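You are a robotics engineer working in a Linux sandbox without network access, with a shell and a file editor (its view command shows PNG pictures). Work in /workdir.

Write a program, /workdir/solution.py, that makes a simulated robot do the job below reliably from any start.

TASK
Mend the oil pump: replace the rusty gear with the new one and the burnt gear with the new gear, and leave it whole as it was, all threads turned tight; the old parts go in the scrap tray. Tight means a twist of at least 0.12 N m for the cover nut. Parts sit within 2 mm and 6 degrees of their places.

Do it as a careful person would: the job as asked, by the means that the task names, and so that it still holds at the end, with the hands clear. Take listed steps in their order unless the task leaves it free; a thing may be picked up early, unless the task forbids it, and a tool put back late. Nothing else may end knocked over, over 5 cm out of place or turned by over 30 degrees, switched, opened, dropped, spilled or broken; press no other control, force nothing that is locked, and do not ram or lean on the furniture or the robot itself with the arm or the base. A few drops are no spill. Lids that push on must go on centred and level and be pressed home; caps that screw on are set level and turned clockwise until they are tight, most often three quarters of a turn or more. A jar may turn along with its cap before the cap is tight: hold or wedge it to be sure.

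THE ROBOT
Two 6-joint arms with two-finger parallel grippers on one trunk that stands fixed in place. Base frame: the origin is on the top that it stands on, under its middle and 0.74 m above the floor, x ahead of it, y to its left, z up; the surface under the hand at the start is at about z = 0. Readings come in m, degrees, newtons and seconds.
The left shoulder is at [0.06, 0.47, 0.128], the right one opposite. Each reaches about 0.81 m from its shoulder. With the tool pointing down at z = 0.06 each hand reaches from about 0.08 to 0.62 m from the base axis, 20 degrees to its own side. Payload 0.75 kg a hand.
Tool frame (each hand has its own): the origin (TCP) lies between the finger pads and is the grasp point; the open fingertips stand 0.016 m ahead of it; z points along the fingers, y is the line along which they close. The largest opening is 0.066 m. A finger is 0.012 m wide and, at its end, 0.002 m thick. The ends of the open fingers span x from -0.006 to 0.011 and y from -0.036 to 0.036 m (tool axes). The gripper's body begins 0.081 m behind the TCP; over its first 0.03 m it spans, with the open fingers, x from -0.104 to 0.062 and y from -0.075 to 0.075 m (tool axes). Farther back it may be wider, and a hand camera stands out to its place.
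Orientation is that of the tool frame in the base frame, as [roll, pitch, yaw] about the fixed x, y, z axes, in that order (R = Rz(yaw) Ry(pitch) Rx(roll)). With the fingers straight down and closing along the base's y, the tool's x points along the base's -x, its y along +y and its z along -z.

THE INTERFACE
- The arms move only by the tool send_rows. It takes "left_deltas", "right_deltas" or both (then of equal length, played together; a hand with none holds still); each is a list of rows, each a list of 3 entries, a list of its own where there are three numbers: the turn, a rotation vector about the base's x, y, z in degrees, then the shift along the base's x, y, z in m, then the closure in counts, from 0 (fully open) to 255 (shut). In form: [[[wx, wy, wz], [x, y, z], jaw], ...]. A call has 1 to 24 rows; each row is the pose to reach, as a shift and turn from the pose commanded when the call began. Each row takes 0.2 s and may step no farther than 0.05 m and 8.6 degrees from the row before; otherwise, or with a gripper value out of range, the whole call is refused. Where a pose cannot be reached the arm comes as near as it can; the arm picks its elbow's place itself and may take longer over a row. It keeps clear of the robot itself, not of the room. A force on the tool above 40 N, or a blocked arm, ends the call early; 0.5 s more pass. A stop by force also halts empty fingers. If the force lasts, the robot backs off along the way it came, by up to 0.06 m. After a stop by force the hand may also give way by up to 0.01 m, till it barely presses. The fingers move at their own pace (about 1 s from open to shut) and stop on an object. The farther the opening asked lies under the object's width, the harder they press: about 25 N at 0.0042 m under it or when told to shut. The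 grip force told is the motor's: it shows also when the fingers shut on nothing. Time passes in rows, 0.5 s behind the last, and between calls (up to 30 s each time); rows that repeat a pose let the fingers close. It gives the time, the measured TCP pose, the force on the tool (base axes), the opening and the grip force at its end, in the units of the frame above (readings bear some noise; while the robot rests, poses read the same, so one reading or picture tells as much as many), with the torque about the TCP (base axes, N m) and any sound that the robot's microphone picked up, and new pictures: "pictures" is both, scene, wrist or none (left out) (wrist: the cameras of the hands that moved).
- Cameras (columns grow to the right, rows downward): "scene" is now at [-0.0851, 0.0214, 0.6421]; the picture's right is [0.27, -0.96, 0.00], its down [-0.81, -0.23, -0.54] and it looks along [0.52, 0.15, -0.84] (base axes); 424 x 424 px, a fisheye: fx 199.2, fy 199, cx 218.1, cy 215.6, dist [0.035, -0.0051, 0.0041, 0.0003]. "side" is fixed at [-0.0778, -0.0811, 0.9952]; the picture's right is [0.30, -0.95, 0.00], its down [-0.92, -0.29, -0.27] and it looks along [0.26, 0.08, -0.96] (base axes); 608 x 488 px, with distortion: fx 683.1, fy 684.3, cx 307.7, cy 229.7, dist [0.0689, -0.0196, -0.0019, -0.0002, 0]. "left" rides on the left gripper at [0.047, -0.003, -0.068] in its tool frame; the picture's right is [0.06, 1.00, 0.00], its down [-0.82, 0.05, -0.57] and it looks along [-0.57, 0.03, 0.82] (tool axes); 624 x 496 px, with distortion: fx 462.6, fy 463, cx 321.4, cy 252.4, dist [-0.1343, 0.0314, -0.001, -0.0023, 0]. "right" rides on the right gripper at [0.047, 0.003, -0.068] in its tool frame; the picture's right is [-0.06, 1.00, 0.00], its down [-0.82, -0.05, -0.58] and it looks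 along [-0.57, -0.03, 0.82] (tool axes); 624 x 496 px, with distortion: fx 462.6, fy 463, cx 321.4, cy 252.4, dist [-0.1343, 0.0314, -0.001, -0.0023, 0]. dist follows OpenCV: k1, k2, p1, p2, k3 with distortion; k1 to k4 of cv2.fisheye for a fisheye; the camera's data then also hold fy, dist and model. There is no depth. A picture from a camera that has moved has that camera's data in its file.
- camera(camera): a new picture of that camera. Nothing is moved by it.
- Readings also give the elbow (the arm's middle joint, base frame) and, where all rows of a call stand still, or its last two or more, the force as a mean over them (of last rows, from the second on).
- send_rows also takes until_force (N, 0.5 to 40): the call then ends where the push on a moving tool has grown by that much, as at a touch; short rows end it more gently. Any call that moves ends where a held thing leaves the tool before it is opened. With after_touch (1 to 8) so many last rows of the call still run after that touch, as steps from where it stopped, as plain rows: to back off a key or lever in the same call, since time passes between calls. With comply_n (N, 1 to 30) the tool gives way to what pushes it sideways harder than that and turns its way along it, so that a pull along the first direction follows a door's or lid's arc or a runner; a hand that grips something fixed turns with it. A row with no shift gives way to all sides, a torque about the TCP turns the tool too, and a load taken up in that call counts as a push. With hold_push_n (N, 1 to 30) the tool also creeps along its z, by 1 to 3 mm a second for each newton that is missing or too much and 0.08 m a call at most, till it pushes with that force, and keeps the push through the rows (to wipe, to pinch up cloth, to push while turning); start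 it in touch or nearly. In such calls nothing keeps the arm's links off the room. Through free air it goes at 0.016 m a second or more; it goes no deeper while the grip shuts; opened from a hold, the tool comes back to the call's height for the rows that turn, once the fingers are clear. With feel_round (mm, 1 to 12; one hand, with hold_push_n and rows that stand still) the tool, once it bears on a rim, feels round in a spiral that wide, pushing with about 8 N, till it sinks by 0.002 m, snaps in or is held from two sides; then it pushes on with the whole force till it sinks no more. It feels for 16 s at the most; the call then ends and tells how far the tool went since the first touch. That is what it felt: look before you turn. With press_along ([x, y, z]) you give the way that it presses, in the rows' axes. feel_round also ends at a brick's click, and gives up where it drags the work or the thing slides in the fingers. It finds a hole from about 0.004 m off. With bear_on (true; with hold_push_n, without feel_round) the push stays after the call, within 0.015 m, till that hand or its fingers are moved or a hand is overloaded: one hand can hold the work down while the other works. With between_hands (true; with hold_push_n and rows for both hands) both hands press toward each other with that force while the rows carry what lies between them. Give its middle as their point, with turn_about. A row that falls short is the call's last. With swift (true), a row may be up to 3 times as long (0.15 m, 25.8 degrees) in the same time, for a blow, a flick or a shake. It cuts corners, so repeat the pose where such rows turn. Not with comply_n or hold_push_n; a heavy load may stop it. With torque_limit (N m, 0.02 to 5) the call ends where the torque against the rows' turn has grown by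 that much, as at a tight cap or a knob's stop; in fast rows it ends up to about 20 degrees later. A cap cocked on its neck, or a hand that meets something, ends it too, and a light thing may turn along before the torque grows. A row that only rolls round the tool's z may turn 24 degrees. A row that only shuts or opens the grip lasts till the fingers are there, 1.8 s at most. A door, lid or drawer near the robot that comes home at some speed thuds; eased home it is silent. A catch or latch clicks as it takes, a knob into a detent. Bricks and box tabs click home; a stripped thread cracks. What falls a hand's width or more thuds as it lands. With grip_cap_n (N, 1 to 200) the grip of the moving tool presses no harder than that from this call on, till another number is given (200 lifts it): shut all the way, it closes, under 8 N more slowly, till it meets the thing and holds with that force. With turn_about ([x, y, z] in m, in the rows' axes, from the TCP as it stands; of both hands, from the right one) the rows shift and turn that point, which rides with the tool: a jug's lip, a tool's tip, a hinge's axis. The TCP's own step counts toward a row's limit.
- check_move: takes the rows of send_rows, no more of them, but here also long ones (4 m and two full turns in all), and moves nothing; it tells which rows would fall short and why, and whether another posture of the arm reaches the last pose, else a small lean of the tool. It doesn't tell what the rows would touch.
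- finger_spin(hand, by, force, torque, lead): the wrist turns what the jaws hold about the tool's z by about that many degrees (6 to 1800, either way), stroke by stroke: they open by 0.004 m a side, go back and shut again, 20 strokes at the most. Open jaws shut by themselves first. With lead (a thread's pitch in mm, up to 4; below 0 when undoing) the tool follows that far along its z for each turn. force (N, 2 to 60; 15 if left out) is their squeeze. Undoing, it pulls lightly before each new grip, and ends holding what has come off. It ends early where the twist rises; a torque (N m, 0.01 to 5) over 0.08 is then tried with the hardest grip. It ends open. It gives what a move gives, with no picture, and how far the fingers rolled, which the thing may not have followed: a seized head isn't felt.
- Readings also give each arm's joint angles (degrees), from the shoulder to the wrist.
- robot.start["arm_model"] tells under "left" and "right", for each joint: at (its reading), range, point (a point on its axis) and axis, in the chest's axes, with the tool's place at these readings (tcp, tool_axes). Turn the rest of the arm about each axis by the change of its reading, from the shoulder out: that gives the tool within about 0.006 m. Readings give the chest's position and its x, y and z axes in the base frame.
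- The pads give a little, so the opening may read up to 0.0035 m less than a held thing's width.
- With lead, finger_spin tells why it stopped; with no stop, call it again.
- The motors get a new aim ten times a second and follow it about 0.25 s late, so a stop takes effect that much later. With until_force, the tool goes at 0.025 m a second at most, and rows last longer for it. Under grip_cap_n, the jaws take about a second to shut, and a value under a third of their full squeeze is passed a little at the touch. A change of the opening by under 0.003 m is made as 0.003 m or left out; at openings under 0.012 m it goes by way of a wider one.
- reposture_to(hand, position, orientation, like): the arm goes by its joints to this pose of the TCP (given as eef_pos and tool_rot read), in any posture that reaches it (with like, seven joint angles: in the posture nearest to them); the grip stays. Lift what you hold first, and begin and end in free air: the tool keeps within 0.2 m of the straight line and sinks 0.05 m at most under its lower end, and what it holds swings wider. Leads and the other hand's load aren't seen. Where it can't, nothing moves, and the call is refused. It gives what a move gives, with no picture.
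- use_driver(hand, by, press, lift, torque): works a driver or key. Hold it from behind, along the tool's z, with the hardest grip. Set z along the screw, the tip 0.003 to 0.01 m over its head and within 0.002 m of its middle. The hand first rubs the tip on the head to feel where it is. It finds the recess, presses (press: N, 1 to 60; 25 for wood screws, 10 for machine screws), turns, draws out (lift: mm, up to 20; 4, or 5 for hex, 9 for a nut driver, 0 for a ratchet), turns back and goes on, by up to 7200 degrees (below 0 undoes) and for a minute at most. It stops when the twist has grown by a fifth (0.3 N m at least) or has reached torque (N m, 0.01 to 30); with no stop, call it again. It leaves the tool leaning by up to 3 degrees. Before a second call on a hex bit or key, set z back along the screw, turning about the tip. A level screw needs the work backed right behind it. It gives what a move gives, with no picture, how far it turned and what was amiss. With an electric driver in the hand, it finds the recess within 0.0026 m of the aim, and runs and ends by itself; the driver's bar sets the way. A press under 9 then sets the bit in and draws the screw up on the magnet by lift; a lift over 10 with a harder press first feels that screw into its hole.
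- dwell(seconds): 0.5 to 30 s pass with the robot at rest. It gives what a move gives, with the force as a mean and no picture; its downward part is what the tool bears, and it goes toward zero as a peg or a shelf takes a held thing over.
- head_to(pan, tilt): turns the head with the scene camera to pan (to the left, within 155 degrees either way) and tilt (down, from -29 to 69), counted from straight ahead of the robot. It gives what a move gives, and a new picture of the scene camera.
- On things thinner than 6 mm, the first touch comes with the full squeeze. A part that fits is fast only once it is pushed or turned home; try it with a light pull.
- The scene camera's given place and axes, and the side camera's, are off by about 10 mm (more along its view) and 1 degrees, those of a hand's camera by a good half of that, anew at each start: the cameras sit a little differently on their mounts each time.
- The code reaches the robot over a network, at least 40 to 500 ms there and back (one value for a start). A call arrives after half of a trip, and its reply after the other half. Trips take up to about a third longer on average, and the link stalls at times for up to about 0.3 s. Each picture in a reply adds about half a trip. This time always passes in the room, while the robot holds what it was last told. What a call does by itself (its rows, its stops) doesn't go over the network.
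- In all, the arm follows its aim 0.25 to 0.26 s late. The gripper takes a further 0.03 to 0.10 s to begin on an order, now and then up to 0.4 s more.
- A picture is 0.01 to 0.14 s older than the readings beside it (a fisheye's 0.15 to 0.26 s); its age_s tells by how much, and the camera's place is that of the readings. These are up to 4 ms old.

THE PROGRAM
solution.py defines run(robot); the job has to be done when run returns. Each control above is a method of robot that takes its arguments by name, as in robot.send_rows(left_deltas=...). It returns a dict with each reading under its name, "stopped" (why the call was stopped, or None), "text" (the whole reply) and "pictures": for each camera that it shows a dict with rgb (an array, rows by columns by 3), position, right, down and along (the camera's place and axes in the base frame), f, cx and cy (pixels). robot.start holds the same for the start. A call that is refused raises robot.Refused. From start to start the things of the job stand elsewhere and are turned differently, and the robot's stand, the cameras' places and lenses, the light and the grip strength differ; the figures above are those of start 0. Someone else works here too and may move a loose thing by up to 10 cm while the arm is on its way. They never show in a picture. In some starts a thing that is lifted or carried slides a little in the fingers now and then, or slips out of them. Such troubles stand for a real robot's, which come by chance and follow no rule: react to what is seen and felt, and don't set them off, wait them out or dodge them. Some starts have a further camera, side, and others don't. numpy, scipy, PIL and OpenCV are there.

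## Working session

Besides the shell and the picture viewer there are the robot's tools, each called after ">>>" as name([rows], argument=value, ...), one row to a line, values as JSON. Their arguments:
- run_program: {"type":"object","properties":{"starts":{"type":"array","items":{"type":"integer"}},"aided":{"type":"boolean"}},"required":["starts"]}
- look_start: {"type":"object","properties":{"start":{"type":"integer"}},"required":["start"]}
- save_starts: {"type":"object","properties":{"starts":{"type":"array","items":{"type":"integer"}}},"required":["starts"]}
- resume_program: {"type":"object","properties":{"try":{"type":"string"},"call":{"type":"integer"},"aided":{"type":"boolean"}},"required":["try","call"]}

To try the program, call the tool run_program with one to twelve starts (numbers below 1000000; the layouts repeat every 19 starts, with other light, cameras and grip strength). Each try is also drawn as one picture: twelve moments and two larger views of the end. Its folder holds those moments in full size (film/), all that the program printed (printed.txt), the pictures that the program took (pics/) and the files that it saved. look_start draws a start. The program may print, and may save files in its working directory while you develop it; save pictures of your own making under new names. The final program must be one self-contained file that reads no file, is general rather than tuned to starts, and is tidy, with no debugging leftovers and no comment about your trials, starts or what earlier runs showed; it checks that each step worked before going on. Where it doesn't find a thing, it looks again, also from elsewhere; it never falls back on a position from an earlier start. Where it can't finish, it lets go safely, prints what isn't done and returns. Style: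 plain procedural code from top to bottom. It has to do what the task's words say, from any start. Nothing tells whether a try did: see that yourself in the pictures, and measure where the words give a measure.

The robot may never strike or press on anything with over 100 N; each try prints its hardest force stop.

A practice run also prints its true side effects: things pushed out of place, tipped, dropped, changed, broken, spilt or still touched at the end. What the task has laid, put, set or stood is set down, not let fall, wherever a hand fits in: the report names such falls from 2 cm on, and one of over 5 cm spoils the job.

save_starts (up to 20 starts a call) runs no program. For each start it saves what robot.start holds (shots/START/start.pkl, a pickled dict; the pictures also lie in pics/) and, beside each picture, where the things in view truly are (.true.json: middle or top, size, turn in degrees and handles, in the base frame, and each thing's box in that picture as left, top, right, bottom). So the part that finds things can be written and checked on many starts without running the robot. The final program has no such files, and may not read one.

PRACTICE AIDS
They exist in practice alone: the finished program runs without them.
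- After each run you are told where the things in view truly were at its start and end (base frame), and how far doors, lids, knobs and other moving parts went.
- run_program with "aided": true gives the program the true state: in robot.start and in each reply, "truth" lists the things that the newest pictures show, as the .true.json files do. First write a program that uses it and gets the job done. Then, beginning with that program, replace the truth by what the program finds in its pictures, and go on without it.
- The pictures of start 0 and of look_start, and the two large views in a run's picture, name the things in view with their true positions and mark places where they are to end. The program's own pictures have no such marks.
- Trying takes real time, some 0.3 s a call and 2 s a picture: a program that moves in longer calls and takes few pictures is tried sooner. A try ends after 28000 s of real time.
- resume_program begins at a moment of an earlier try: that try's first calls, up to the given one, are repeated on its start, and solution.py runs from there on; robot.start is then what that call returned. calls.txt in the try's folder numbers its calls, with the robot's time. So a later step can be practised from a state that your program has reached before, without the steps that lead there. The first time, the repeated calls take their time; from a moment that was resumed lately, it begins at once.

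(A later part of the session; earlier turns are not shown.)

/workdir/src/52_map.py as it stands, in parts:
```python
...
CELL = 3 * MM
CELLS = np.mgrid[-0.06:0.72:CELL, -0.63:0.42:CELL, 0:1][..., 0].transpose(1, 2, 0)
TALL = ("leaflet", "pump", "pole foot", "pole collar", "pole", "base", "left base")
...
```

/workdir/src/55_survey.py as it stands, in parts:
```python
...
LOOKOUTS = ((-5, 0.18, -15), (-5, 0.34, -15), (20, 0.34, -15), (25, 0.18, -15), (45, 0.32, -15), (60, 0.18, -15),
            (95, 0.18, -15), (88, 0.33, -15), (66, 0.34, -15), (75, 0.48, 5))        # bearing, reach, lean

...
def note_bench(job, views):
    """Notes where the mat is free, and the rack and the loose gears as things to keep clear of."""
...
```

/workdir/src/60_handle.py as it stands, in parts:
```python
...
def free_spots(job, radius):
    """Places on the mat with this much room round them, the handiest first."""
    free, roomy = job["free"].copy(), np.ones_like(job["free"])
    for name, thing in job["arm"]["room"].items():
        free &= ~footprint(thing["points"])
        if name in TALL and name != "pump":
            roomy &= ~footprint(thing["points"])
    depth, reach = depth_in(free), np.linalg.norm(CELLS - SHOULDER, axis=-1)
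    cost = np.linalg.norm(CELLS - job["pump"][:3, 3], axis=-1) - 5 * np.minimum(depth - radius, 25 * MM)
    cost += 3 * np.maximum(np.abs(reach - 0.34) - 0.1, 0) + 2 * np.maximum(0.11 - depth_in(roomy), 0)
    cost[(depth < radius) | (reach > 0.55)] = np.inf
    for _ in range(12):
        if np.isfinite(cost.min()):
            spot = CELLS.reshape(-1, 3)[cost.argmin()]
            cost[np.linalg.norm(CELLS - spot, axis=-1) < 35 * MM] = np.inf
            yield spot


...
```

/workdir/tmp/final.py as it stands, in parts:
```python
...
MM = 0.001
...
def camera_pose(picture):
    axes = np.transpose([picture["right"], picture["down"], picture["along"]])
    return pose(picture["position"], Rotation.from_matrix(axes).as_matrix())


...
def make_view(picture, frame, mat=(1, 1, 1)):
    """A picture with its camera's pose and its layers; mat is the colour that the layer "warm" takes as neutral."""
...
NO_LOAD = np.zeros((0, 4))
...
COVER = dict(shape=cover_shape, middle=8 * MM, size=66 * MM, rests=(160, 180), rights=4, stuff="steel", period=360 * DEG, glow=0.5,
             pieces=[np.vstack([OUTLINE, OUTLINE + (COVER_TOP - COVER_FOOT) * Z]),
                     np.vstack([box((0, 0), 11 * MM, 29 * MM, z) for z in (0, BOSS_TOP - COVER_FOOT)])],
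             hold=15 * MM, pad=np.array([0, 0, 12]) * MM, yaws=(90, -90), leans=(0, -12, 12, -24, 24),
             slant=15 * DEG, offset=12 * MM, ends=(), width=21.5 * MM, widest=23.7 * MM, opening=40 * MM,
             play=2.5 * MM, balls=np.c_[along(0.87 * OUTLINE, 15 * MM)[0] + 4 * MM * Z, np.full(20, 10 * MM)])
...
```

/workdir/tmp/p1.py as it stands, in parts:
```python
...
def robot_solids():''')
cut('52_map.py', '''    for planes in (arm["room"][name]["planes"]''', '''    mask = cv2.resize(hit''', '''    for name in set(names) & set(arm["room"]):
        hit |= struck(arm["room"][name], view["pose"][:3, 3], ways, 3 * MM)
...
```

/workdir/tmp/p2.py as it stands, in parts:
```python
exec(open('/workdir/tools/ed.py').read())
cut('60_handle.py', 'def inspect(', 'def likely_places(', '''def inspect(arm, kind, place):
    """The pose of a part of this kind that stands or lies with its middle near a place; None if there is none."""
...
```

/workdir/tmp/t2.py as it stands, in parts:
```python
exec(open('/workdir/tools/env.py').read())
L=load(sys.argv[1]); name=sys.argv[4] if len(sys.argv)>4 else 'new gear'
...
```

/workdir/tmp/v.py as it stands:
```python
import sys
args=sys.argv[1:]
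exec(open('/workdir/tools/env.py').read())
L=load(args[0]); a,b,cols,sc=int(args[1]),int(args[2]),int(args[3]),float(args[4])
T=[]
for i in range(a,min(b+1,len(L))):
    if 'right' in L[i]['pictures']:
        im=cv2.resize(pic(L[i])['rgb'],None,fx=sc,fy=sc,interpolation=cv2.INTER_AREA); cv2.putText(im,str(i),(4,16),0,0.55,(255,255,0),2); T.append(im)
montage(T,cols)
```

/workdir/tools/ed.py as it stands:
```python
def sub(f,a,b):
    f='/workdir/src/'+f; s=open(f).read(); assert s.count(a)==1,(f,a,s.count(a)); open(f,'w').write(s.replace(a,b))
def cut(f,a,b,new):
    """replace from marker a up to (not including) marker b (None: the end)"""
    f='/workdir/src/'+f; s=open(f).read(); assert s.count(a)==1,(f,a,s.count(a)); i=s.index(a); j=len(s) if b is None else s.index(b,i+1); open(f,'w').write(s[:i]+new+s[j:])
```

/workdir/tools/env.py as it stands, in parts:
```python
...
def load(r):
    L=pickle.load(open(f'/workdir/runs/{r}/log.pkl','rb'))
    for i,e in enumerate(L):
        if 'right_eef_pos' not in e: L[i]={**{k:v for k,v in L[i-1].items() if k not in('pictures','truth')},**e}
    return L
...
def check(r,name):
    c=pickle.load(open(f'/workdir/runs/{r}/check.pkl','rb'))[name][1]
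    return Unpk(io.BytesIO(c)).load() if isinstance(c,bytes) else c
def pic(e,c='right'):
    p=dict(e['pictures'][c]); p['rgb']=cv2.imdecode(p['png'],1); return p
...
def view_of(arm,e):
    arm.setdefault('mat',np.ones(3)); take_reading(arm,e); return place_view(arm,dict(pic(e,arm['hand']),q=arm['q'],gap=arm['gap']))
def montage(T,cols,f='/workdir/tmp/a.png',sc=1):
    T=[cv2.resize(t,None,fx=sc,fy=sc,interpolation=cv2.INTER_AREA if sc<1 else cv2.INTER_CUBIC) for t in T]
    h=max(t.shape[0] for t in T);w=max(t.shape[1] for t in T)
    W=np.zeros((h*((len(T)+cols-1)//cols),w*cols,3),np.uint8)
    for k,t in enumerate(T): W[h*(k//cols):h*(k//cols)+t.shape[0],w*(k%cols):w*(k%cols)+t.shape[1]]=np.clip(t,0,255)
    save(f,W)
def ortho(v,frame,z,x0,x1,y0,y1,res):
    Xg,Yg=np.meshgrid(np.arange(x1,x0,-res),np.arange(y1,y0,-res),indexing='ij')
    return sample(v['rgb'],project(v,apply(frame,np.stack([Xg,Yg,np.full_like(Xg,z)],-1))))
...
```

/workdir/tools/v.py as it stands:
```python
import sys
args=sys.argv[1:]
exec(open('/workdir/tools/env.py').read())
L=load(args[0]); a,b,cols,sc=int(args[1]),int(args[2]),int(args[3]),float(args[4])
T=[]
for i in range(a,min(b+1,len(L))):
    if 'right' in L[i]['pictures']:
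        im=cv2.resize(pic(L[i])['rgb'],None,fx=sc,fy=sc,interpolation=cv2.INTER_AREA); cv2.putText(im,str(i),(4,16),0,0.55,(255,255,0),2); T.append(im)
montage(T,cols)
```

>>> run_program(starts=[120,121,123,124,130,131], aided=true)

```text
start 120: the program ran to its end; ended at 1298 s after 936 calls; force stops 0; side effects: none; picture: runs/041_start120/film.png
truly, at the start (base frame, m): new gear middle [0.079, -0.203, 0.026], turned -137.0 degrees; new gear middle [0.268, -0.335, 0.026], turned -165.0 degrees; pump cover middle [0.136, -0.07, 0.061], turned -90.0 degrees; cover nut middle [0.1, -0.023, 0.063], turned -90.0 degrees; cover nut middle [0.1, -0.117, 0.063], turned -90.0 degrees; cover nut middle [0.172, -0.07, 0.063], turned -90.0 degrees; scrap tray top [0.106, 0.203, 0.004], turned -100.0 degrees; spanner middle [0.4, -0.47, 0.004], turned -30.0 degrees; gear rack middle [0.195, -0.29, 0.01], turned -90.0 degrees; leaflet middle [0.366, -0.043, 0.133], turned -88.0 degrees
truly, at the end (base frame, m): new gear middle [0.13, -0.088, 0.042], turned -145.0 degrees; new gear middle [0.13, -0.051, 0.042], turned -53.0 degrees; pump cover middle [0.136, -0.069, 0.061], turned -90.0 degrees; cover nut middle [0.1, -0.023, 0.063], turned 28.0 degrees; cover nut middle [0.1, -0.117, 0.063], turned 148.0 degrees; cover nut middle [0.172, -0.07, 0.063], turned 86.0 degrees; rusty gear middle [0.112, 0.239, 0.027], turned -141.0 degrees; burnt gear middle [0.095, 0.171, 0.027], turned -32.0 degrees; scrap tray top [0.106, 0.203, 0.004], turned -100.0 degrees; spanner middle [0.4, -0.47, 0.004], turned -30.0 degrees; gear rack middle [0.195, -0.29, 0.01], turned -90.0 degrees; scrap tray middle [0.106, 0.203, 0.014], turned -100.0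 degrees
[932|932] DONE ok

start 121: the program ran to its end; ended at 1800 s after 1241 calls; force stops 0; side effects: none; picture: runs/041_start121/film.png
truly, at the start (base frame, m): new gear middle [0.169, -0.223, 0.026], turned -173.0 degrees; new gear middle [0.529, -0.205, 0.026], turned 162.0 degrees; pump cover middle [0.286, -0.02, 0.061], turned -90.0 degrees; cover nut middle [0.25, 0.027, 0.063], turned -90.0 degrees; cover nut middle [0.25, -0.067, 0.063], turned -90.0 degrees; cover nut middle [0.322, -0.02, 0.063], turned -90.0 degrees; scrap tray top [0.259, 0.198, 0.004], turned -55.0 degrees; gear rack middle [0.345, -0.24, 0.01], turned -90.0 degrees; scrap tray middle [0.259, 0.198, 0.014], turned -55.0 degrees; leaflet middle [0.538, 0.065, 0.133], turned -79.0 degrees
truly, at the end (base frame, m): new gear middle [0.28, -0.038, 0.042], turned -180.0 degrees; new gear middle [0.28, -0.001, 0.042], turned 18.0 degrees; pump cover middle [0.286, -0.02, 0.061], turned -90.0 degrees; cover nut middle [0.25, 0.027, 0.063], turned 26.0 degrees; cover nut middle [0.25, -0.067, 0.063], turned -35.0 degrees; cover nut middle [0.322, -0.02, 0.063], turned 87.0 degrees; rusty gear middle [0.237, 0.243, 0.027], turned -160.0 degrees; burnt gear middle [0.279, 0.18, 0.027], turned -74.0 degrees; scrap tray top [0.259, 0.198, 0.004], turned -55.0 degrees; gear rack middle [0.345, -0.24, 0.01], turned -90.0 degrees; scrap tray middle [0.259, 0.198, 0.014], turned -55.0 degrees; spanner middle [0.55, -0.42, 0.004], turned -30.0 degrees
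Trouble: stopped in row 3 (right hand): the held thing left the tool; the commanded pose is now the measured one.
[1238|1238] DONE ok

start 123: the program ran to its end; ended at 1478 s after 1027 calls; force stops 0; side effects: none; picture: runs/041_start123/film.png
truly, at the start (base frame, m): new gear middle [0.121, -0.111, 0.026], turned -49.0 degrees; new gear middle [0.296, -0.277, 0.026], turned 179.0 degrees; pump cover middle [0.336, -0.07, 0.061], turned -90.0 degrees; cover nut middle [0.3, -0.023, 0.063], turned -90.0 degrees; cover nut middle [0.3, -0.117, 0.063], turned -90.0 degrees; cover nut middle [0.372, -0.07, 0.063], turned -90.0 degrees; scrap tray top [0.32, 0.17, 0.004], turned -54.0 degrees; scrap tray middle [0.32, 0.17, 0.014], turned -54.0 degrees; gear rack middle [0.395, -0.29, 0.01], turned -90.0 degrees; leaflet middle [0.619, -0.042, 0.133], turned -89.0 degrees
truly, at the end (base frame, m): new gear middle [0.33, -0.088, 0.042], turned -70.0 degrees; new gear middle [0.33, -0.051, 0.042], turned 87.0 degrees; pump cover middle [0.336, -0.07, 0.061], turned -90.0 degrees; cover nut middle [0.3, -0.023, 0.063], turned 27.0 degrees; cover nut middle [0.3, -0.117, 0.063], turned 25.0 degrees; cover nut middle [0.372, -0.07, 0.063], turned 85.0 degrees; rusty gear middle [0.294, 0.2, 0.027], turned -161.0 degrees; burnt gear middle [0.34, 0.151, 0.027], turned -41.0 degrees; scrap tray top [0.32, 0.171, 0.004], turned -54.0 degrees; gear rack middle [0.395, -0.29, 0.01], turned -90.0 degrees; scrap tray middle [0.32, 0.171, 0.014], turned -54.0 degrees; spanner middle [0.6, -0.47, 0.004], turned -30.0 degrees
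[1024|1024] DONE ok

start 124: the program ran to its end; ended at 1915 s after 1167 calls; force stops 0; side effects: none; picture: runs/041_start124/film.png
truly, at the start (base frame, m): new gear middle [0.063, -0.12, 0.026], turned 162.0 degrees; new gear middle [0.467, -0.298, 0.026], turned 169.0 degrees; pump cover middle [0.236, -0.07, 0.061], turned -90.0 degrees; cover nut middle [0.2, -0.023, 0.063], turned -90.0 degrees; cover nut middle [0.2, -0.117, 0.063], turned -90.0 degrees; cover nut middle [0.272, -0.07, 0.063], turned -90.0 degrees; scrap tray top [0.278, 0.182, 0.004], turned -104.0 degrees; gear rack middle [0.295, -0.29, 0.01], turned -90.0 degrees; leaflet middle [0.508, -0.017, 0.133], turned -94.0 degrees; scrap tray middle [0.278, 0.182, 0.014], turned -104.0 degrees; spanner middle [0.5, -0.47, 0.004], turned -30.0 degrees
truly, at the end (base frame, m): new gear middle [0.23, -0.051, 0.042], turned -164.0 degrees; new gear middle [0.23, -0.088, 0.042], turned 145.0 degrees; pump cover middle [0.237, -0.069, 0.061], turned -90.0 degrees; cover nut middle [0.2, -0.023, 0.063], turned 29.0 degrees; cover nut middle [0.2, -0.117, 0.063], turned -154.0 degrees; cover nut middle [0.272, -0.07, 0.063], turned 25.0 degrees; rusty gear middle [0.289, 0.225, 0.027], turned -132.0 degrees; burnt gear middle [0.267, 0.151, 0.027], turned -33.0 degrees; scrap tray top [0.278, 0.182, 0.004], turned -104.0 degrees; gear rack middle [0.295, -0.29, 0.01], turned -90.0 degrees; spanner middle [0.5, -0.47, 0.004], turned -30.0 degrees; scrap tray middle [0.278, 0.182, 0.014], turned -104.0 degrees
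[1163|1163] DONE ok

start 130: the program ran to its end; ended at 1392 s after 1007 calls; force stops 0; side effects: none; picture: runs/041_start130/film.png
truly, at the start (base frame, m): new gear middle [0.098, -0.092, 0.026], turned -19.0 degrees; new gear middle [0.148, -0.243, 0.026], turned -134.0 degrees; pump cover middle [0.186, -0.07, 0.061], turned -90.0 degrees; cover nut middle [0.15, -0.023, 0.063], turned -90.0 degrees; cover nut middle [0.15, -0.117, 0.063], turned -90.0 degrees; cover nut middle [0.222, -0.07, 0.063], turned -90.0 degrees; scrap tray top [0.202, 0.145, 0.004], turned -120.0 degrees; leaflet middle [0.449, -0.06, 0.133], turned -96.0 degrees; gear rack middle [0.245, -0.29, 0.01], turned -90.0 degrees; scrap tray middle [0.202, 0.145, 0.014], turned -120.0 degrees; spanner middle [0.45, -0.47, 0.004], turned -30.0 degrees
truly, at the end (base frame, m): new gear middle [0.18, -0.088, 0.042], turned 36.0 degrees; new gear middle [0.18, -0.052, 0.042], turned -89.0 degrees; pump cover middle [0.187, -0.069, 0.061], turned -90.0 degrees; cover nut middle [0.15, -0.023, 0.063], turned 88.0 degrees; cover nut middle [0.15, -0.117, 0.063], turned 26.0 degrees; cover nut middle [0.222, -0.07, 0.063], turned -36.0 degrees; rusty gear middle [0.225, 0.188, 0.027], turned -133.0 degrees; burnt gear middle [0.182, 0.122, 0.027], turned -27.0 degrees; scrap tray top [0.202, 0.145, 0.004], turned -120.0 degrees; gear rack middle [0.245, -0.29, 0.01], turned -90.0 degrees; spanner middle [0.45, -0.47, 0.004], turned -30.0 degrees; scrap tray middle [0.202, 0.145, 0.014], turned -120.0 degrees
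Trouble: the cover has moved.
[1003|1003] DONE ok

start 131: the program ran to its end; ended at 1381 s after 996 calls; force stops 0; side effects: none; picture: runs/041_start131/film.png
truly, at the start (base frame, m): new gear middle [0.062, -0.271, 0.026], turned -154.0 degrees; new gear middle [0.273, -0.177, 0.026], turned 63.0 degrees; pump cover middle [0.186, -0.07, 0.061], turned -90.0 degrees; cover nut middle [0.15, -0.023, 0.063], turned -90.0 degrees; cover nut middle [0.15, -0.117, 0.063], turned -90.0 degrees; cover nut middle [0.222, -0.07, 0.063], turned -90.0 degrees; scrap tray top [0.214, 0.208, 0.004], turned -119.0 degrees; leaflet middle [0.44, -0.066, 0.133], turned -95.0 degrees; gear rack middle [0.245, -0.29, 0.01], turned -90.0 degrees; spanner middle [0.45, -0.47, 0.004], turned -30.0 degrees; scrap tray middle [0.214, 0.208, 0.014], turned -119.0 degrees
truly, at the end (base frame, m): new gear middle [0.18, -0.052, 0.042], turned -127.0 degrees; new gear middle [0.18, -0.088, 0.042], turned 35.0 degrees; pump cover middle [0.185, -0.071, 0.061], turned -90.0 degrees; cover nut middle [0.15, -0.023, 0.063], turned 26.0 degrees; cover nut middle [0.15, -0.117, 0.063], turned 22.0 degrees; cover nut middle [0.222, -0.07, 0.063], turned 28.0 degrees; rusty gear middle [0.223, 0.249, 0.027], turned -121.0 degrees; burnt gear middle [0.19, 0.184, 0.027], turned -26.0 degrees; scrap tray top [0.214, 0.208, 0.004], turned -119.0 degrees; gear rack middle [0.245, -0.29, 0.01], turned -90.0 degrees; spanner middle [0.45, -0.47, 0.004], turned -30.0 degrees; scrap tray middle [0.214, 0.208, 0.014], turned -119.0 degrees
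[992|992] DONE ok
```

```bash
cd /workdir && tools/sum.sh 041 | cut -c1-900; grep -n -B6 -A14 TROUBLE runs/041_start121/trace.txt | grep -v "lower\|pull\|LAG" | cut -c1-190; grep -n -B6 -A10 TROUBLE runs/041_start130/trace.txt | grep -v "lower\|pull\|LAG" | cut -c1-190
```

```text
== 041_start120
misfit0.968; F19; F18; F19; tray-1/e51/l39; ins-2; tray-0/e77/l39; ins-0; ins-0; stud[0.3 0.3 0.0]; T17+5; stud[-0.4 1.0 -0.4]; T17+5; stud[-0.4 0.5 -0.9]; T17+5
== 041_start121
misfit0.641; F19; F19; F19; tray-1/e48/l48; 520 standing 0.318 93 ; 520 standing 0.316 90 ; 579 set down new gear 1 [ 219. -156. 0.] tilt 90.000 lean -39.387 height -2.082; 588 standing 0.291 86 ; 588 standing 0.321 95 ; 588 standing 0.282 84 ; 588 standing 0.315 91 ; ins-0; tray-1/e58/l39; 798 search new gear 2 [[ 180.27 -221.73 0. ] [ 585.75 -444.75 0. ]]; ins-4; 881 TEXT halted 28] chest axes: [[1.0, 0.0, 0.0], [0.0, 1.0, 0.0], [0.0, 0; 881 TROUBLE stopped in row 3 (right hand): the held thing left the tool; t; ins-0; stud[ 0.2 0.0 -0.1]; T17+10; stud[-0.0 0.4 -0.0]; T17+10; stud[-0.0 0.3 -0.0]; T17+10
== 041_start123
misfit0.784; F19; F19; F19; tray-0/e52/l39; ins-1; tray4/e59/l39; ins-4; ins-0; stud[0.3 0.3 1.5]; T17+10; stud[-0.5 0.7 -0.5]; T17+10; stud[-0.0 0.5 -0.2]; T17+10
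== 041_start124
misfit0.775; F19; F19; F19; tray-2/e52/l48; 548 search new gear 1 [[ 411.6 -275.7 0. ] [ 61.64 -118.36 0. ] [ 544. -50; ins-0; tray-0/e70/l39; 681 standing 0.287 80 ; 681 standing 0.339 94 ; ins-1; ins-0; stud[-0.1 0.2 0.1 ]; T17+5; stud[-0.5 0.5 -0.2]; T17+10; stud[-0.4 0.2 -0.4 ]; T17+10
== 041_start130
misfit0.689; F19; F19; F19; tray-1/e62/l39; ins1; tray-1/e87/l39; ins0; 615 TROUBLE the cover has moved None; ins-0; stud[-0.1 0.2 0. ]; T17+5; stud[-0.3 0.2 -0.0]; T17+5; stud[-0.4 0.2 -0.3]; T17+10
== 041_start131
misfit1.082; F19; F19; F19; tray-1/e48/l48; 447 seated 0.706 214 [; 475 hold new gear 1 0.679 57 [; ins0; tray-1/e68/l39; ins0; ins-0; stud[-0.2 -0.0 -0.0]; T17+10; stud[ 0.3 -0.0 -0.3]; T17+15; stud[-0.1 0.6 0.4]; T17+5
313-[865|865] hover cover 0.900 81 [ 0.21 0.07 -0.69 -0. -0.01 0.03]
314-[877|877] gripped cover tip [ 82.24 -146.64 9.77] yaw 80.0 tilt 0.1 gap 21.6 24.100 F [-0.3, -0.9, -0.2] Mz -0.010 None
315-[879|879] hold cover 0.886 39 [-0.26 -0.05 -0.07 -0.03 -0.37 0.19] 21.600
316-[879|879] AUDIT held cover at [ 87.85 -149.6 39.53] err [ 0. -0.2 0.5] tilt 0/0
317-[879|879] held well? [-0.14 -0.06 -0.33] 0.365
318-[881|881] TEXT halted 28] chest axes: [[1.0, 0.0, 0.0], [0.0, 1.0, 0.0], [0.0, 0.0, 1.0]] head pan, tilt: [-4.9, 50.1] stopped in row 3 (right hand): the held thing left the tool; the co
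319:[881|881] TROUBLE stopped in row 3 (right hand): the held thing left the tool; the commanded pose is now the measured one stopped in row 3 (right hand): the held thing left the tool; the
320-[891|891] standing 0.938 274 -0.050 0.032
321-[891|891] AUDIT located cover at [ 91.6 -147.33 12.45] err [-0.7 0.5 0.5] tilt 0/0
322-[895|895] hover cover 0.900 81 [-0.24 0.19 -0.72 -0.01 -0.01 0.04]
323-[900|900] gripped cover tip [ 85.44 -145.71 10.79] yaw 79.0 tilt 0.1 gap 21.8 23.800 F [0.0, -0.8, 0.0] Mz 0.000 None
324-[902|902] hold cover 0.891 41 [ 0.04 -0.06 0.18 -0.14 -0.22 0.15] 21.800
325-[902|902] AUDIT held cover at [ 91.19 -149.84 40.8 ] err [-0.3 0. 1.2] tilt 0/0
326-[902|902] held well? [ 0.36 -0.1 0.74] 0.234
328-[906|906] hold cover 0.913 42 [ 0.15 0.03 -0.05 0.38 -0.09 0.02] 21.800
329-[906|906] AUDIT held cover at [294.66 -21.49 98.95] err [ 0.1 -0.1 0. ] tilt 0/0
330-[906|906] held well? [0.53 0.03 0.7 ] 0.274
331-[920|920] pinpoint 4 [0.03 0.5 0.68]
220-[605|605] seated 0.993 294 [ 0.28 -0.21 0.21 -0.11 0.01 1.22]
221-[605|605] === STEP 10 fit the cover t 799.400
222-[611|611] standing 0.903 223 0.431 0.031
223-[611|611] AUDIT located cover at [ -34.84 -148.74 12.93] err [ 0.3 -0.3 0.1] tilt 0/0
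224-[615|615] hover cover 0.057 5 [-1.05 1.22 0.14 0. 0. -1.3 ]
225-[615|615] hover outline cover -0.597
226:[615|615] TROUBLE the cover has moved None
227-[629|629] standing 0.916 250 0.169 0.050
228-[629|629] AUDIT located cover at [-93.15 -93.61 12.67] err [ 0.9 -1.2 0.3] tilt 0/0
229-[634|634] hover cover 0.928 77 [-0.08 -0.33 -0.05 0.01 0.01 0.01]
230-[641|641] gripped cover tip [-98.14 -96.54 11.46] yaw 120.2 tilt 0.2 gap 21.6 32.700 F [-0.6, 2.3, -0.4] Mz 0.000 None
231-[643|643] hold cover 0.900 54 [ 0.44 0.13 -0.23 0.21 -0.4 0.21] 21.600
232-[643|643] AUDIT held cover at [-92.49 -96.58 38.74] err [ 0.3 -0.2 -0.7] tilt 1/1
233-[643|643] held well? [0.79 0.19 0.11] 0.498
234-[648|648] hold cover 0.883 53 [ 0.01 0.01 0.01 0.11 -0.02 0.02] 21.600
235-[648|648] AUDIT held cover at [187.69 -65.54 100.74] err [0.7 0.4 0.3] tilt 0/0
236-[648|648] held well? [0.8 0.23 0.12] 0.527
```

```bash
cd /workdir && python tools/v.py 041_start130 606 636 4 0.5; ls runs/041_start130/film | head -20
```

```text
00_0s.png
01_43s.png
02_92s.png
03_136s.png
04_213s.png
05_330s.png
06_507s.png
07_657s.png
08_814s.png
09_954s.png
10_1175s.png
11_1392s.png
```

View /workdir/tmp/a.png

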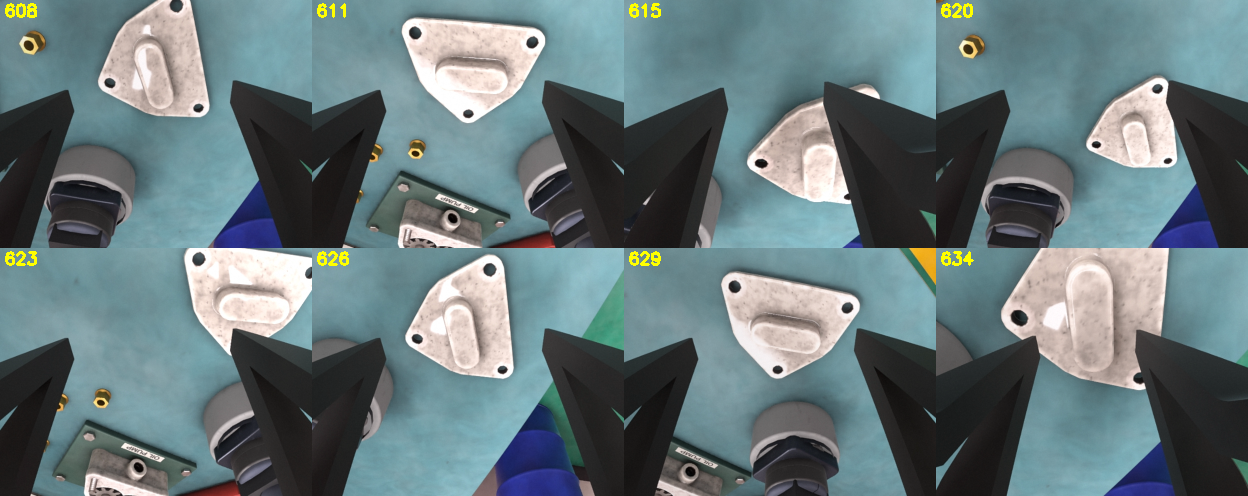

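View /workdir/runs/041_start130/film.png

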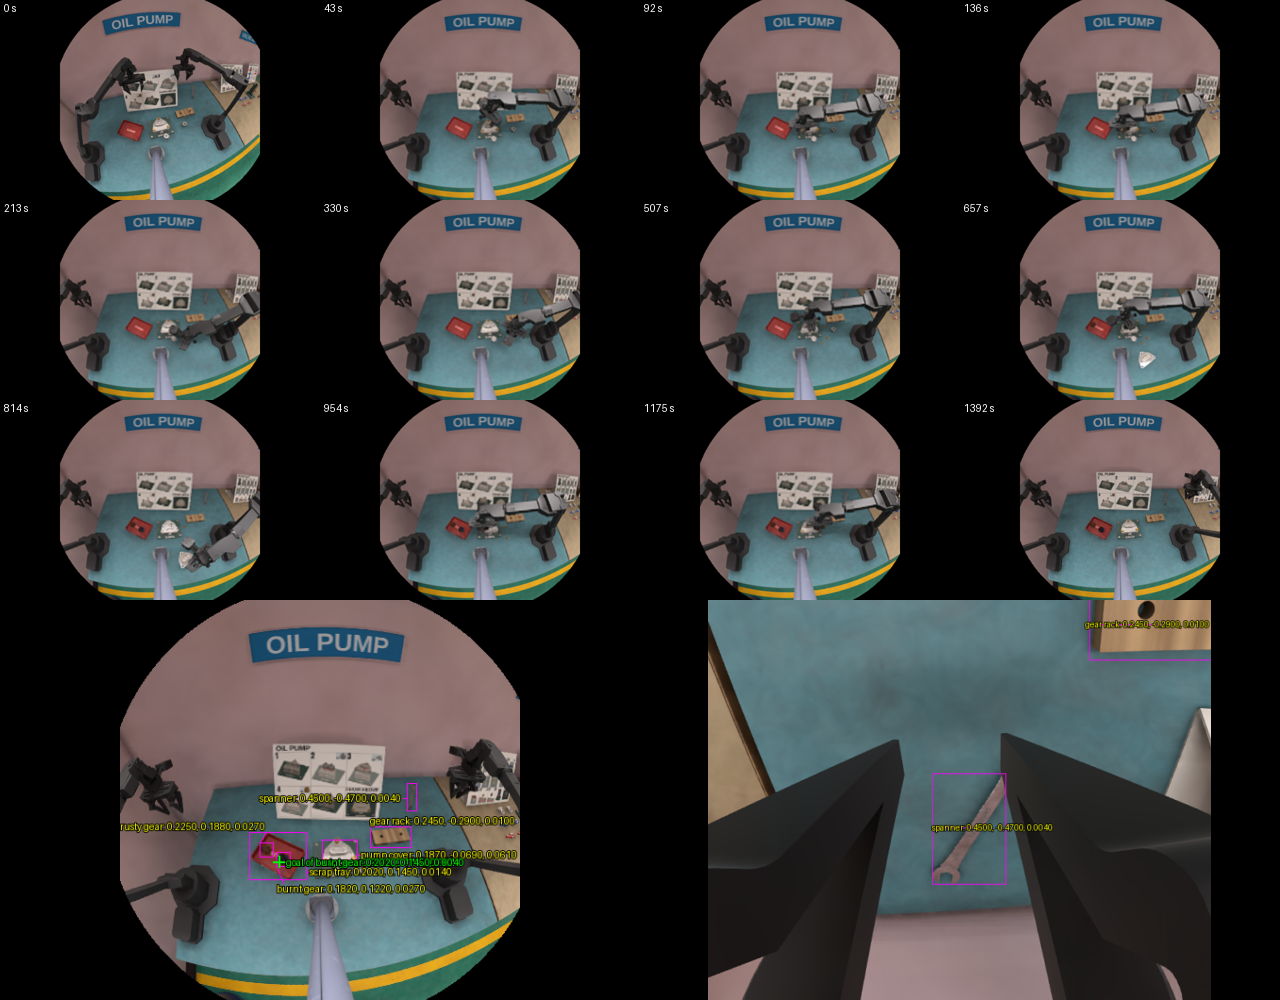

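```bash
cd /workdir && cat > tmp/t3.py <<'EOF'
exec(open('/workdir/tools/env.py').read())
T=[]
for r in sys.argv[1:]:
    L=load(r); job=check(r,'s1'); arm=job['arm']
    e=L[0]; p=pic(e,'scene')
    for x in L[:8]:
        if 'scene' in x['pictures']: p=pic(x,'scene')
    v=make_view(p,camera_pose(p))
    im=ortho(v,np.eye(4),0,-0.35,0.8,-0.75,0.6,0.004)
    for x in (-0.15,-0.06):
        im[int((0.8-x)/0.004),::3]=(255,255,0)
    cv2.putText(im,r[4:],(5,15),0,0.5,(255,255,0),1); T.append(im)
montage(T,4)
EOF
python tmp/t3.py 041_start120 041_start121 041_start123 041_start124 041_start130 039_start1 039_start12 039_start8
```

```text
(no output)
```

View /workdir/tmp/a.png

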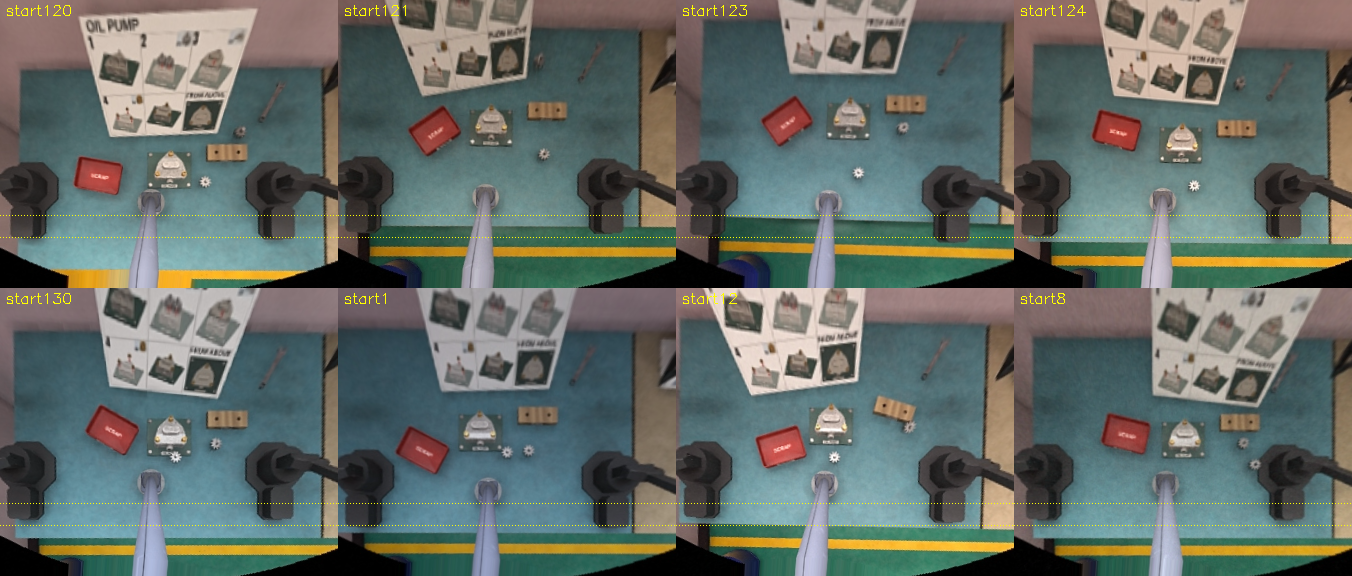

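```bash
cd /workdir && cat > tmp/p3.py <<'EOF'
exec(open('/workdir/tools/ed.py').read())
sub('52_map.py','np.mgrid[-0.06:0.72:CELL','np.mgrid[-0.15:0.72:CELL')
sub('55_survey.py','''            (95, 0.18, -15), (88, 0.33, -15), (66, 0.34, -15), (75, 0.48, 5))        # bearing, reach, lean''','''            (95, 0.18, -15), (110, 0.3, -15), (88, 0.33, -15), (66, 0.34, -15), (75, 0.48, 5))      # bearing, reach, lean''')
sub('60_handle.py','''    cost[(depth < radius) | (reach > 0.55)] = np.inf''','''    cost[(depth < radius) | (reach > 0.55) | (CELLS[..., 0] < -0.05)] = np.inf''')
EOF
python tmp/p3.py && cat > tmp/t4.py <<'EOF'
exec(open('/workdir/tools/env.py').read())
import os
def trace(*a): pass
T=[]
for r in sys.argv[1:]:
    L=load(r); C=pickle.load(open(f'/workdir/runs/{r}/check.pkl','rb')); job=check(r,'s4'); arm=job['arm']
    n=C['s1'][0]
    views=[view_of(arm,e) for e in L[1:] if e['call']<=n and 'right' in e['pictures'] and e['tag']=='send_rows']
    arm['load']=NO_LOAD; arm['room'].pop('cover',None)
    note_bench(job,views)
    spots=list(free_spots(job,COVER['size']+4*MM))
    old=check(r,'s5')['cover']['pose'][:2,3]
    print(r,len(views),'old',(old*1e3).round(),'new',len(spots),[tuple((s[:2]*1e3).round().astype(int).tolist()) for s in spots[:4]],'lumps',[tuple((s[:2]*1e3).round().astype(int).tolist()) for s in job['lumps'].values()],flush=True)
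    T.append(np.dstack([job['free'][::-1,::-1]*255]*3))
montage(T,4)
EOF
python tmp/t4.py 041_start120 041_start121 041_start123 041_start124 041_start130 041_start131 039_start1 039_start12 039_start8 039_start15 039_start109 039_start0
```

```text
041_start120 20 old [ -60. -148.] new 12 [(396, -360), (423, -384), (360, -363), (429, -348)] lumps [(266, -338), (79, -206)]
041_start121 20 old [  81. -146.] new 12 [(81, -147), (63, -180), (33, -159), (57, -216)] lumps [(544, -202), (179, -220), (582, -444)]
041_start123 20 old [ 185. -219.] new 12 [(186, -219), (150, -222), (174, -252), (114, -228)] lumps [(297, -276), (120, -107), (634, -498)]
041_start124 20 old [  81. -230.] new 12 [(81, -231), (30, -234), (0, -210), (93, -264)] lumps [(475, -297), (62, -118), (544, -500)]
041_start130 20 old [ -40. -152.] new 12 [(-33, -144), (18, -228), (-12, -177), (30, -261)] lumps [(150, -238), (94, -90)]
041_start131 20 old [ -32. -161.] new 12 [(-33, -162), (-21, -195), (-12, -132), (-48, -129)] lumps [(62, -270), (279, -178), (492, -499)]
039_start1 20 old [  33. -159.] new 12 [(33, -159), (42, -195), (60, -228), (174, -258)] lumps [(155, -152), (148, -71), (539, -406)]
039_start12 20 old [ 102. -216.] new 12 [(102, -216), (129, -240), (66, -204), (30, -168)] lumps [(225, -317), (101, -31), (531, -449)]
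039_start8 19 old [  40. -236.] new 12 [(39, -237), (-21, -141), (15, -207), (-3, -174)] lumps [(168, -296), (86, -341)]
039_start15 23 old [ -59. -261.] new 12 [(327, -333), (-48, -120), (366, -336), (405, -348)] lumps [(240, -153), (140, -384), (93, -226), (107, -358)]
039_start109 20 old [   4. -162.] new 12 [(3, -165), (3, -201), (-30, -150), (288, -378)] lumps [(120, -199), (350, -272), (538, -500), (165, -405)]
039_start0 20 old [ 113. -180.] new 12 [(114, -183), (84, -156), (210, -249), (135, -216)] lumps [(427, -228), (145, -29), (580, -453), (532, -423)]
```

View /workdir/tmp/a.png

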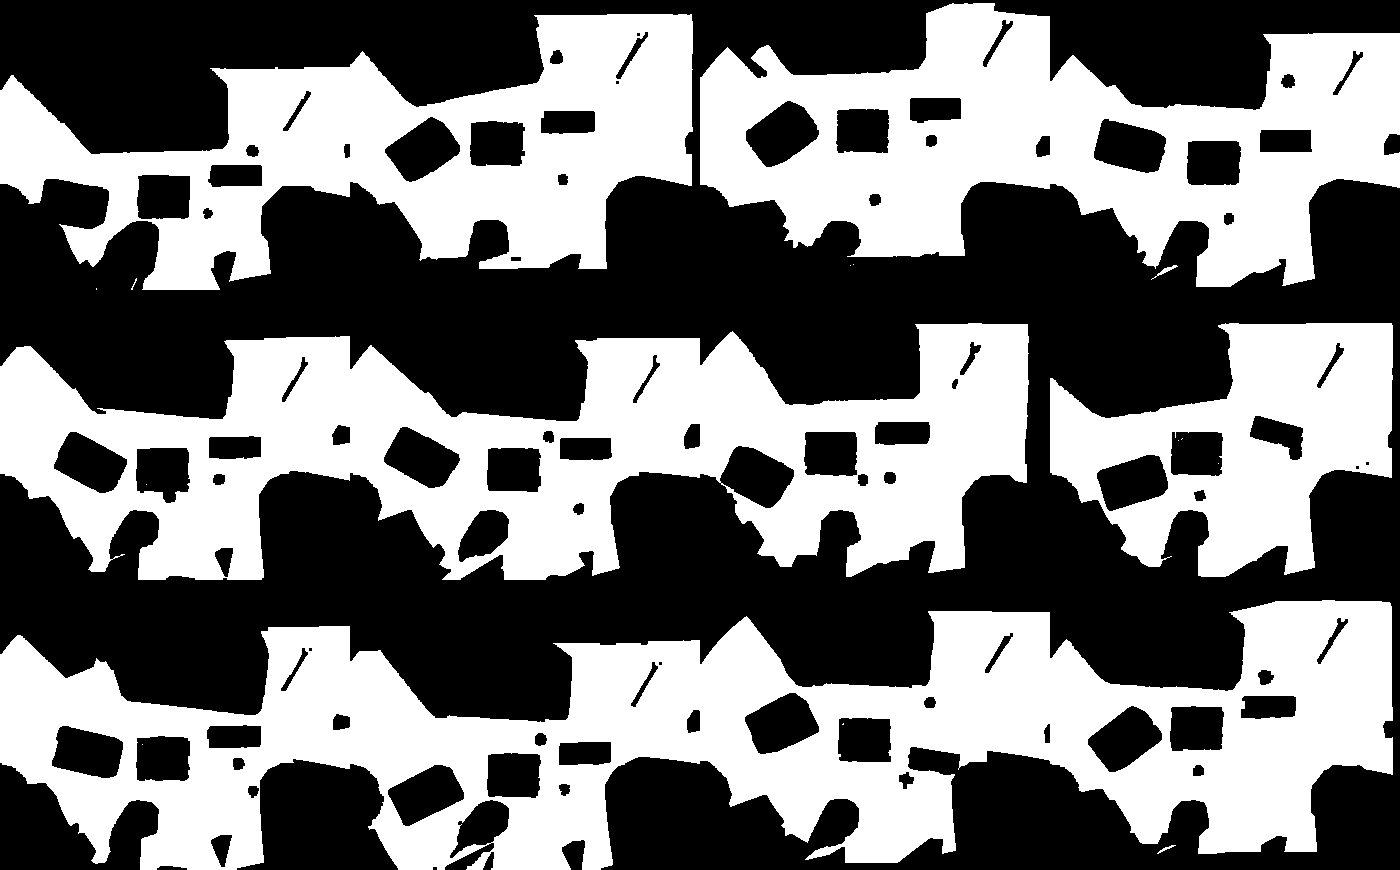

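```bash
cd /workdir && sed -i 's/(CELLS\[..., 0\] < -0.05)/(CELLS[..., 0] < -0.065)/' src/60_handle.py && cat tools/final.py && python tools/final.py tmp/final.py | tail -1 && grep -n "trace\|audit\|state(\|S6\|truth\|pickle\|open(" tmp/final.py; awk 'length>130' tmp/final.py | wc -l; sed -n '/^# -* the kinds of parts/,/^def resting/p' tmp/final.py
```

```text
# final.py [out] -> the final, self-contained program (src without the dev lines)
import glob,re,ast,sys,builtins
out=sys.argv[1] if len(sys.argv)>1 else '/workdir/solution.py'
s=''.join(open(f).read() for f in sorted(glob.glob('/workdir/src/[0-9]*.py')))
keep=[l.rstrip() for l in s.split('\n') if not re.search(r'(^\s*|: )(trace|audit|state|extra|checkpoint)\(',l)]
s=re.sub(r'\n{4,}','\n\n\n','\n'.join(keep)).rstrip()+'\n'
tree=ast.parse(s)
top=set()
for n in tree.body:
    if isinstance(n,(ast.FunctionDef,ast.ClassDef)): top.add(n.name)
    elif isinstance(n,(ast.Import,ast.ImportFrom)): top|={a.asname or a.name for a in n.names}
    else: top|={m.id for m in ast.walk(n) if isinstance(m,ast.Name) and isinstance(m.ctx,ast.Store)}
loads=[m.id for m in ast.walk(tree) if isinstance(m,ast.Name) and isinstance(m.ctx,ast.Load)]
print('unused top-level:',sorted(top-set(loads)-{'run'}))
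for n in tree.body:
    if isinstance(n,ast.FunctionDef):
        st={m.id for m in ast.walk(n) if isinstance(m,ast.Name) and isinstance(m.ctx,ast.Store)}
        ar={m.arg for m in ast.walk(n) if isinstance(m,ast.arg)}
        inner={m.name for m in ast.walk(n) if isinstance(m,(ast.FunctionDef,ast.ExceptHandler))}
        ld={m.id for m in ast.walk(n) if isinstance(m,ast.Name) and isinstance(m.ctx,ast.Load)}
        u=(st|ar)-ld-{'_'}; und=ld-st-ar-top-inner-set(dir(builtins)); sh=(st|ar)&top
        if u or und or sh: print(n.name,'unused',u or '', 'undefined',und or '', 'shadows',sh or '')
print('lines',s.count('\n'),'longest',max(map(len,s.split('\n'))))
open(out,'w').write(s)
lines 2110 longest 139
216:def restate(arm, frame):
848:        restate(arm, chain(arm, arm["aim"])[0])
1118:    restate(arm, hand_pose((0.24, y + 0.03 * side, np.clip(z + 0.01, 0.245, 0.28)), 0))
16
# ---------------------------------------------------------------- the kinds of parts, and how a loose part lies
# pieces: convex pieces of the body; middle: height of its middle; size: radius of a ball round it;
# rests: the tilts at which it can lie; rights: the tilt from which it falls upright; stuff: what it looks made of;
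# period: the turn after which it looks the same; hold, pad: the height on its axis and the point of the tool that meet in a grip;
# yaws, leans: of the hand in that grip; slant, offset: how askew and off centre it may be held for fitting;
# ends: the heights on its axis where it is gripped when it lies; width, widest: the opening that is read in a good grip
# and in any grip; opening: the opening before a grip;
# play: how far above its seat it still counts as fitted; balls: its bulk

UPRIGHT = 18 * DEG
GEAR = dict(shape=gear_shape, middle=22 * MM, size=32 * MM, rests=(39, 90, 128), rights=4, stuff="steel", period=TOOTH, glow=1.0,
            pieces=[*np.concatenate([gear_outline(z).reshape(10, 8, 3) for z in (GEAR_UNDER, GEAR_FACE)], 1),
                    post((0, 0), 13.5 * MM, GEAR_UNDER, GEAR_FACE), post((0, 0), SHAFT, 0.4 * MM, GEAR_TOP - 0.4 * MM)],
            hold=45 * MM, pad=np.array([2.5, 0, 8]) * MM, yaws=range(0, 360, 15), leans=(0, -12, 12, -24, 24, -36, 36),
            slant=15 * DEG, offset=8 * MM, ends=(44 * MM, 3.5 * MM), width=10.9 * MM, widest=13.1 * MM, opening=28 * MM,
            play=2 * MM, balls=np.array([[0, 0, 22, 23.5]]) * MM)
RUSTY_GEAR, BURNT_GEAR = dict(GEAR, stuff="rust"), dict(GEAR, stuff="burnt")
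NUT = dict(shape=nut_shape, middle=6 * MM, size=12 * MM, rests=(94, 180), rights=24, stuff="brass", period=60 * DEG, glow=0.15,
           pieces=[post((0, 0), NUT_FLANGE, 0, 2 * MM), np.vstack([ring((0, 0), NUT_CORNER, z, 6) for z in (0, NUT_HEIGHT)])],
           hold=9.5 * MM, pad=np.array([0, 0, 12]) * MM, yaws=range(0, 360, 60), leans=(0, -24, 24),
           slant=6 * DEG, offset=2.2 * MM, ends=(8 * MM, 3 * MM), width=13.2 * MM, widest=18.5 * MM, opening=25 * MM,
           play=11 * MM, balls=np.array([[0, 0, 6, 10]]) * MM)
COVER = dict(shape=cover_shape, middle=8 * MM, size=66 * MM, rests=(160, 180), rights=4, stuff="steel", period=360 * DEG, glow=0.5,
             pieces=[np.vstack([OUTLINE, OUTLINE + (COVER_TOP - COVER_FOOT) * Z]),
                     np.vstack([box((0, 0), 11 * MM, 29 * MM, z) for z in (0, BOSS_TOP - COVER_FOOT)])],
             hold=15 * MM, pad=np.array([0, 0, 12]) * MM, yaws=(90, -90), leans=(0, -12, 12, -24, 24),
             slant=15 * DEG, offset=12 * MM, ends=(), width=21.5 * MM, widest=23.7 * MM, opening=40 * MM,
             play=2.5 * MM, balls=np.c_[along(0.87 * OUTLINE, 15 * MM)[0] + 4 * MM * Z, np.full(20, 10 * MM)])
GEAR_SOLIDS = [solid(piece, 0.0) for piece in GEAR["pieces"]]


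def whole_gear_shape(eye):
    """All edges of a gear that show from any side."""
    side = SHAFT * unit(np.cross(eye, Z))
    tips = gear_outline(0).reshape(10, 8, 3)[:, 3:5].reshape(-1, 3)
    found = [along(gear_outline(z), 1.8 * MM) for z in (GEAR_UNDER, GEAR_FACE)]
    found += [around((0, 0), SHAFT - 1.15 * MM, z, 20) for z in (0, GEAR_TOP)]
    found += [along(tip + np.outer([GEAR_UNDER, GEAR_FACE], Z), 3 * MM, closed=False) for tip in tips]
    found += [along(way * side + np.outer([1 * MM, GEAR_TOP - 1 * MM], Z), 1.2 * MM, closed=False) for way in (-1, 1)]
    points, ways = (np.vstack(part) for part in zip(*found))
    hidden = np.any([struck(piece, eye, points - eye, -0.3 * MM, 1) for piece in GEAR_SOLIDS], 0)
    return [edges((points[~hidden], ways[~hidden]), "red", 0)]


def resting(kind, x, y, level, azimuth, tilt, spin):
```

```bash
cd /workdir && cat > tmp/t5.py <<'EOF'
exec(open('/workdir/tools/env.py').read())
for r in sys.argv[1:]:
    L=load(r); C=pickle.load(open(f'/workdir/runs/{r}/check.pkl','rb'))
    cov=[t for t in L[0]['truth'] if t['name']=='pump cover'][0]['centre']; cx,cy=cov[0]-.006,cov[1]
    last={}; out=[]
    for i,e in enumerate(L):
        for t in e.get('truth') or []:
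            if 'gear' in t['name'] and 'rack' not in t['name'] and 'centre' in t and abs(t['centre'][0]-cx)<.004 and abs(t['centre'][1]-cy)<.022 and t['centre'][2]<.044:
                side='L' if t['centre'][1]>cy else 'R'; yaw=t.get('yaw',t.get('turn'))
                d=round(((yaw-(-90 if side=='L' else -72))+18)%36-18)
                if last.get(side)!=(t['name'],d): last[side]=(t['name'],d); out.append('%d:%s%s%+d'%(i,t['name'][0],side,d))
    print(r,{k:v[0] for k,v in C.items() if k in('s6','s7','s8','s9','s10','s11')}); print('   ',' '.join(out))
EOF
python - <<'EOF'
exec(open('/workdir/tools/env.py').read())
print(load('039_start15')[0]['truth'][0])
EOF
python tmp/t5.py 039_start15 039_start12 039_start0 039_start109 039_start8 039_start1 041_start120 041_start121 041_start123 041_start124 041_start130 041_start131
```

```text
{'name': 'new gear', 'centre': [0.084, -0.224, 0.026], 'size': [0.042, 0.041, 0.052], 'yaw': 117.0, 'tilt': 0, 'foot_top_z': [0.0, 0.052]}
039_start15 {'s6': 465, 's7': 514, 's8': 591, 's9': 635, 's10': 827, 's11': 887}
    462:rL+0 462:bR+0 482:rL-1 485:bR+1 486:bR+2 576:nL-1 605:bR+3 606:nL-2 608:nL-3 813:nR+6
039_start12 {'s6': 456, 's7': 508, 's8': 784, 's9': 827, 's10': 889, 's11': 942}
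    425:rL+0 453:bR+0 474:rL-1 475:bR+1 477:bR+2 478:bR+6 479:bR+8 480:bR+10 770:nL-10 771:nL-9 876:nR+8
039_start0 {'s6': 472, 's7': 519, 's8': 707, 's9': 751, 's10': 818, 's11': 872}
    440:rL+0 440:bR+0 490:bR+1 694:nL-2 695:nL-3 721:bR+0 806:nR+3 810:nR+4
039_start109 {'s6': 435, 's7': 487, 's8': 807, 's9': 856, 's10': 917, 's11': 973}
    432:rL+0 432:bR+0 455:rL-1 456:bR+1 795:nL-1 797:nL+0 824:nL-1 824:bR+3 909:nR+2 958:nR+3
039_start8 {'s6': 404, 's7': 452, 's8': 523, 's9': 570, 's10': 626, 's11': 683}
    401:rL+0 401:bR-1 511:nL+1 608:nL+2 614:nR-2
039_start1 {'s6': 488, 's7': 541, 's8': 630, 's9': 671, 's10': 735, 's11': 796}
    485:rL+0 485:bR+0 506:rL-1 507:rL-3 508:bR+1 510:bR+2 617:nL-1 640:bR+1 722:nR+1 723:nR+2
041_start120 {'s6': 400, 's7': 449, 's8': 523, 's9': 561, 's10': 615, 's11': 666}
    397:rL+0 397:bR+0 418:rL-1 510:nL+0 599:nL+1 603:nR-1
041_start121 {'s6': 454, 's7': 501, 's8': 702, 's9': 746, 's10': 855, 's11': 941}
    451:rL+0 451:bR-1 688:nL+0 840:nR+0
041_start123 {'s6': 422, 's7': 471, 's8': 536, 's9': 581, 's10': 645, 's11': 700}
    419:rL+0 419:bR+0 437:rL-1 440:bR+1 441:bR+3 442:bR+5 523:nL-6 526:nL-5 528:nL-6 551:bR+3 553:nL-4 555:nL-3 629:nR+2
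041_start124 {'s6': 440, 's7': 494, 's8': 614, 's9': 669, 's10': 800, 's11': 855}
    409:bR+0 437:rL+0 601:nL-1 602:nL-2 633:bR-1 787:nR+2 790:nR+1
041_start130 {'s6': 382, 's7': 428, 's8': 497, 's9': 536, 's10': 605, 's11': 681}
    379:rL+0 379:bR+0 485:nL+1 487:nL+2 489:nL+1 594:nR+0
041_start131 {'s6': 400, 's7': 441, 's8': 525, 's9': 570, 's10': 624, 's11': 691}
    397:rL+0 397:bR+0 413:bR+1 513:nL+0 538:bR+0 539:bR-1 612:nR-1 616:nR-2 674:nR-1 683:nL-1
```

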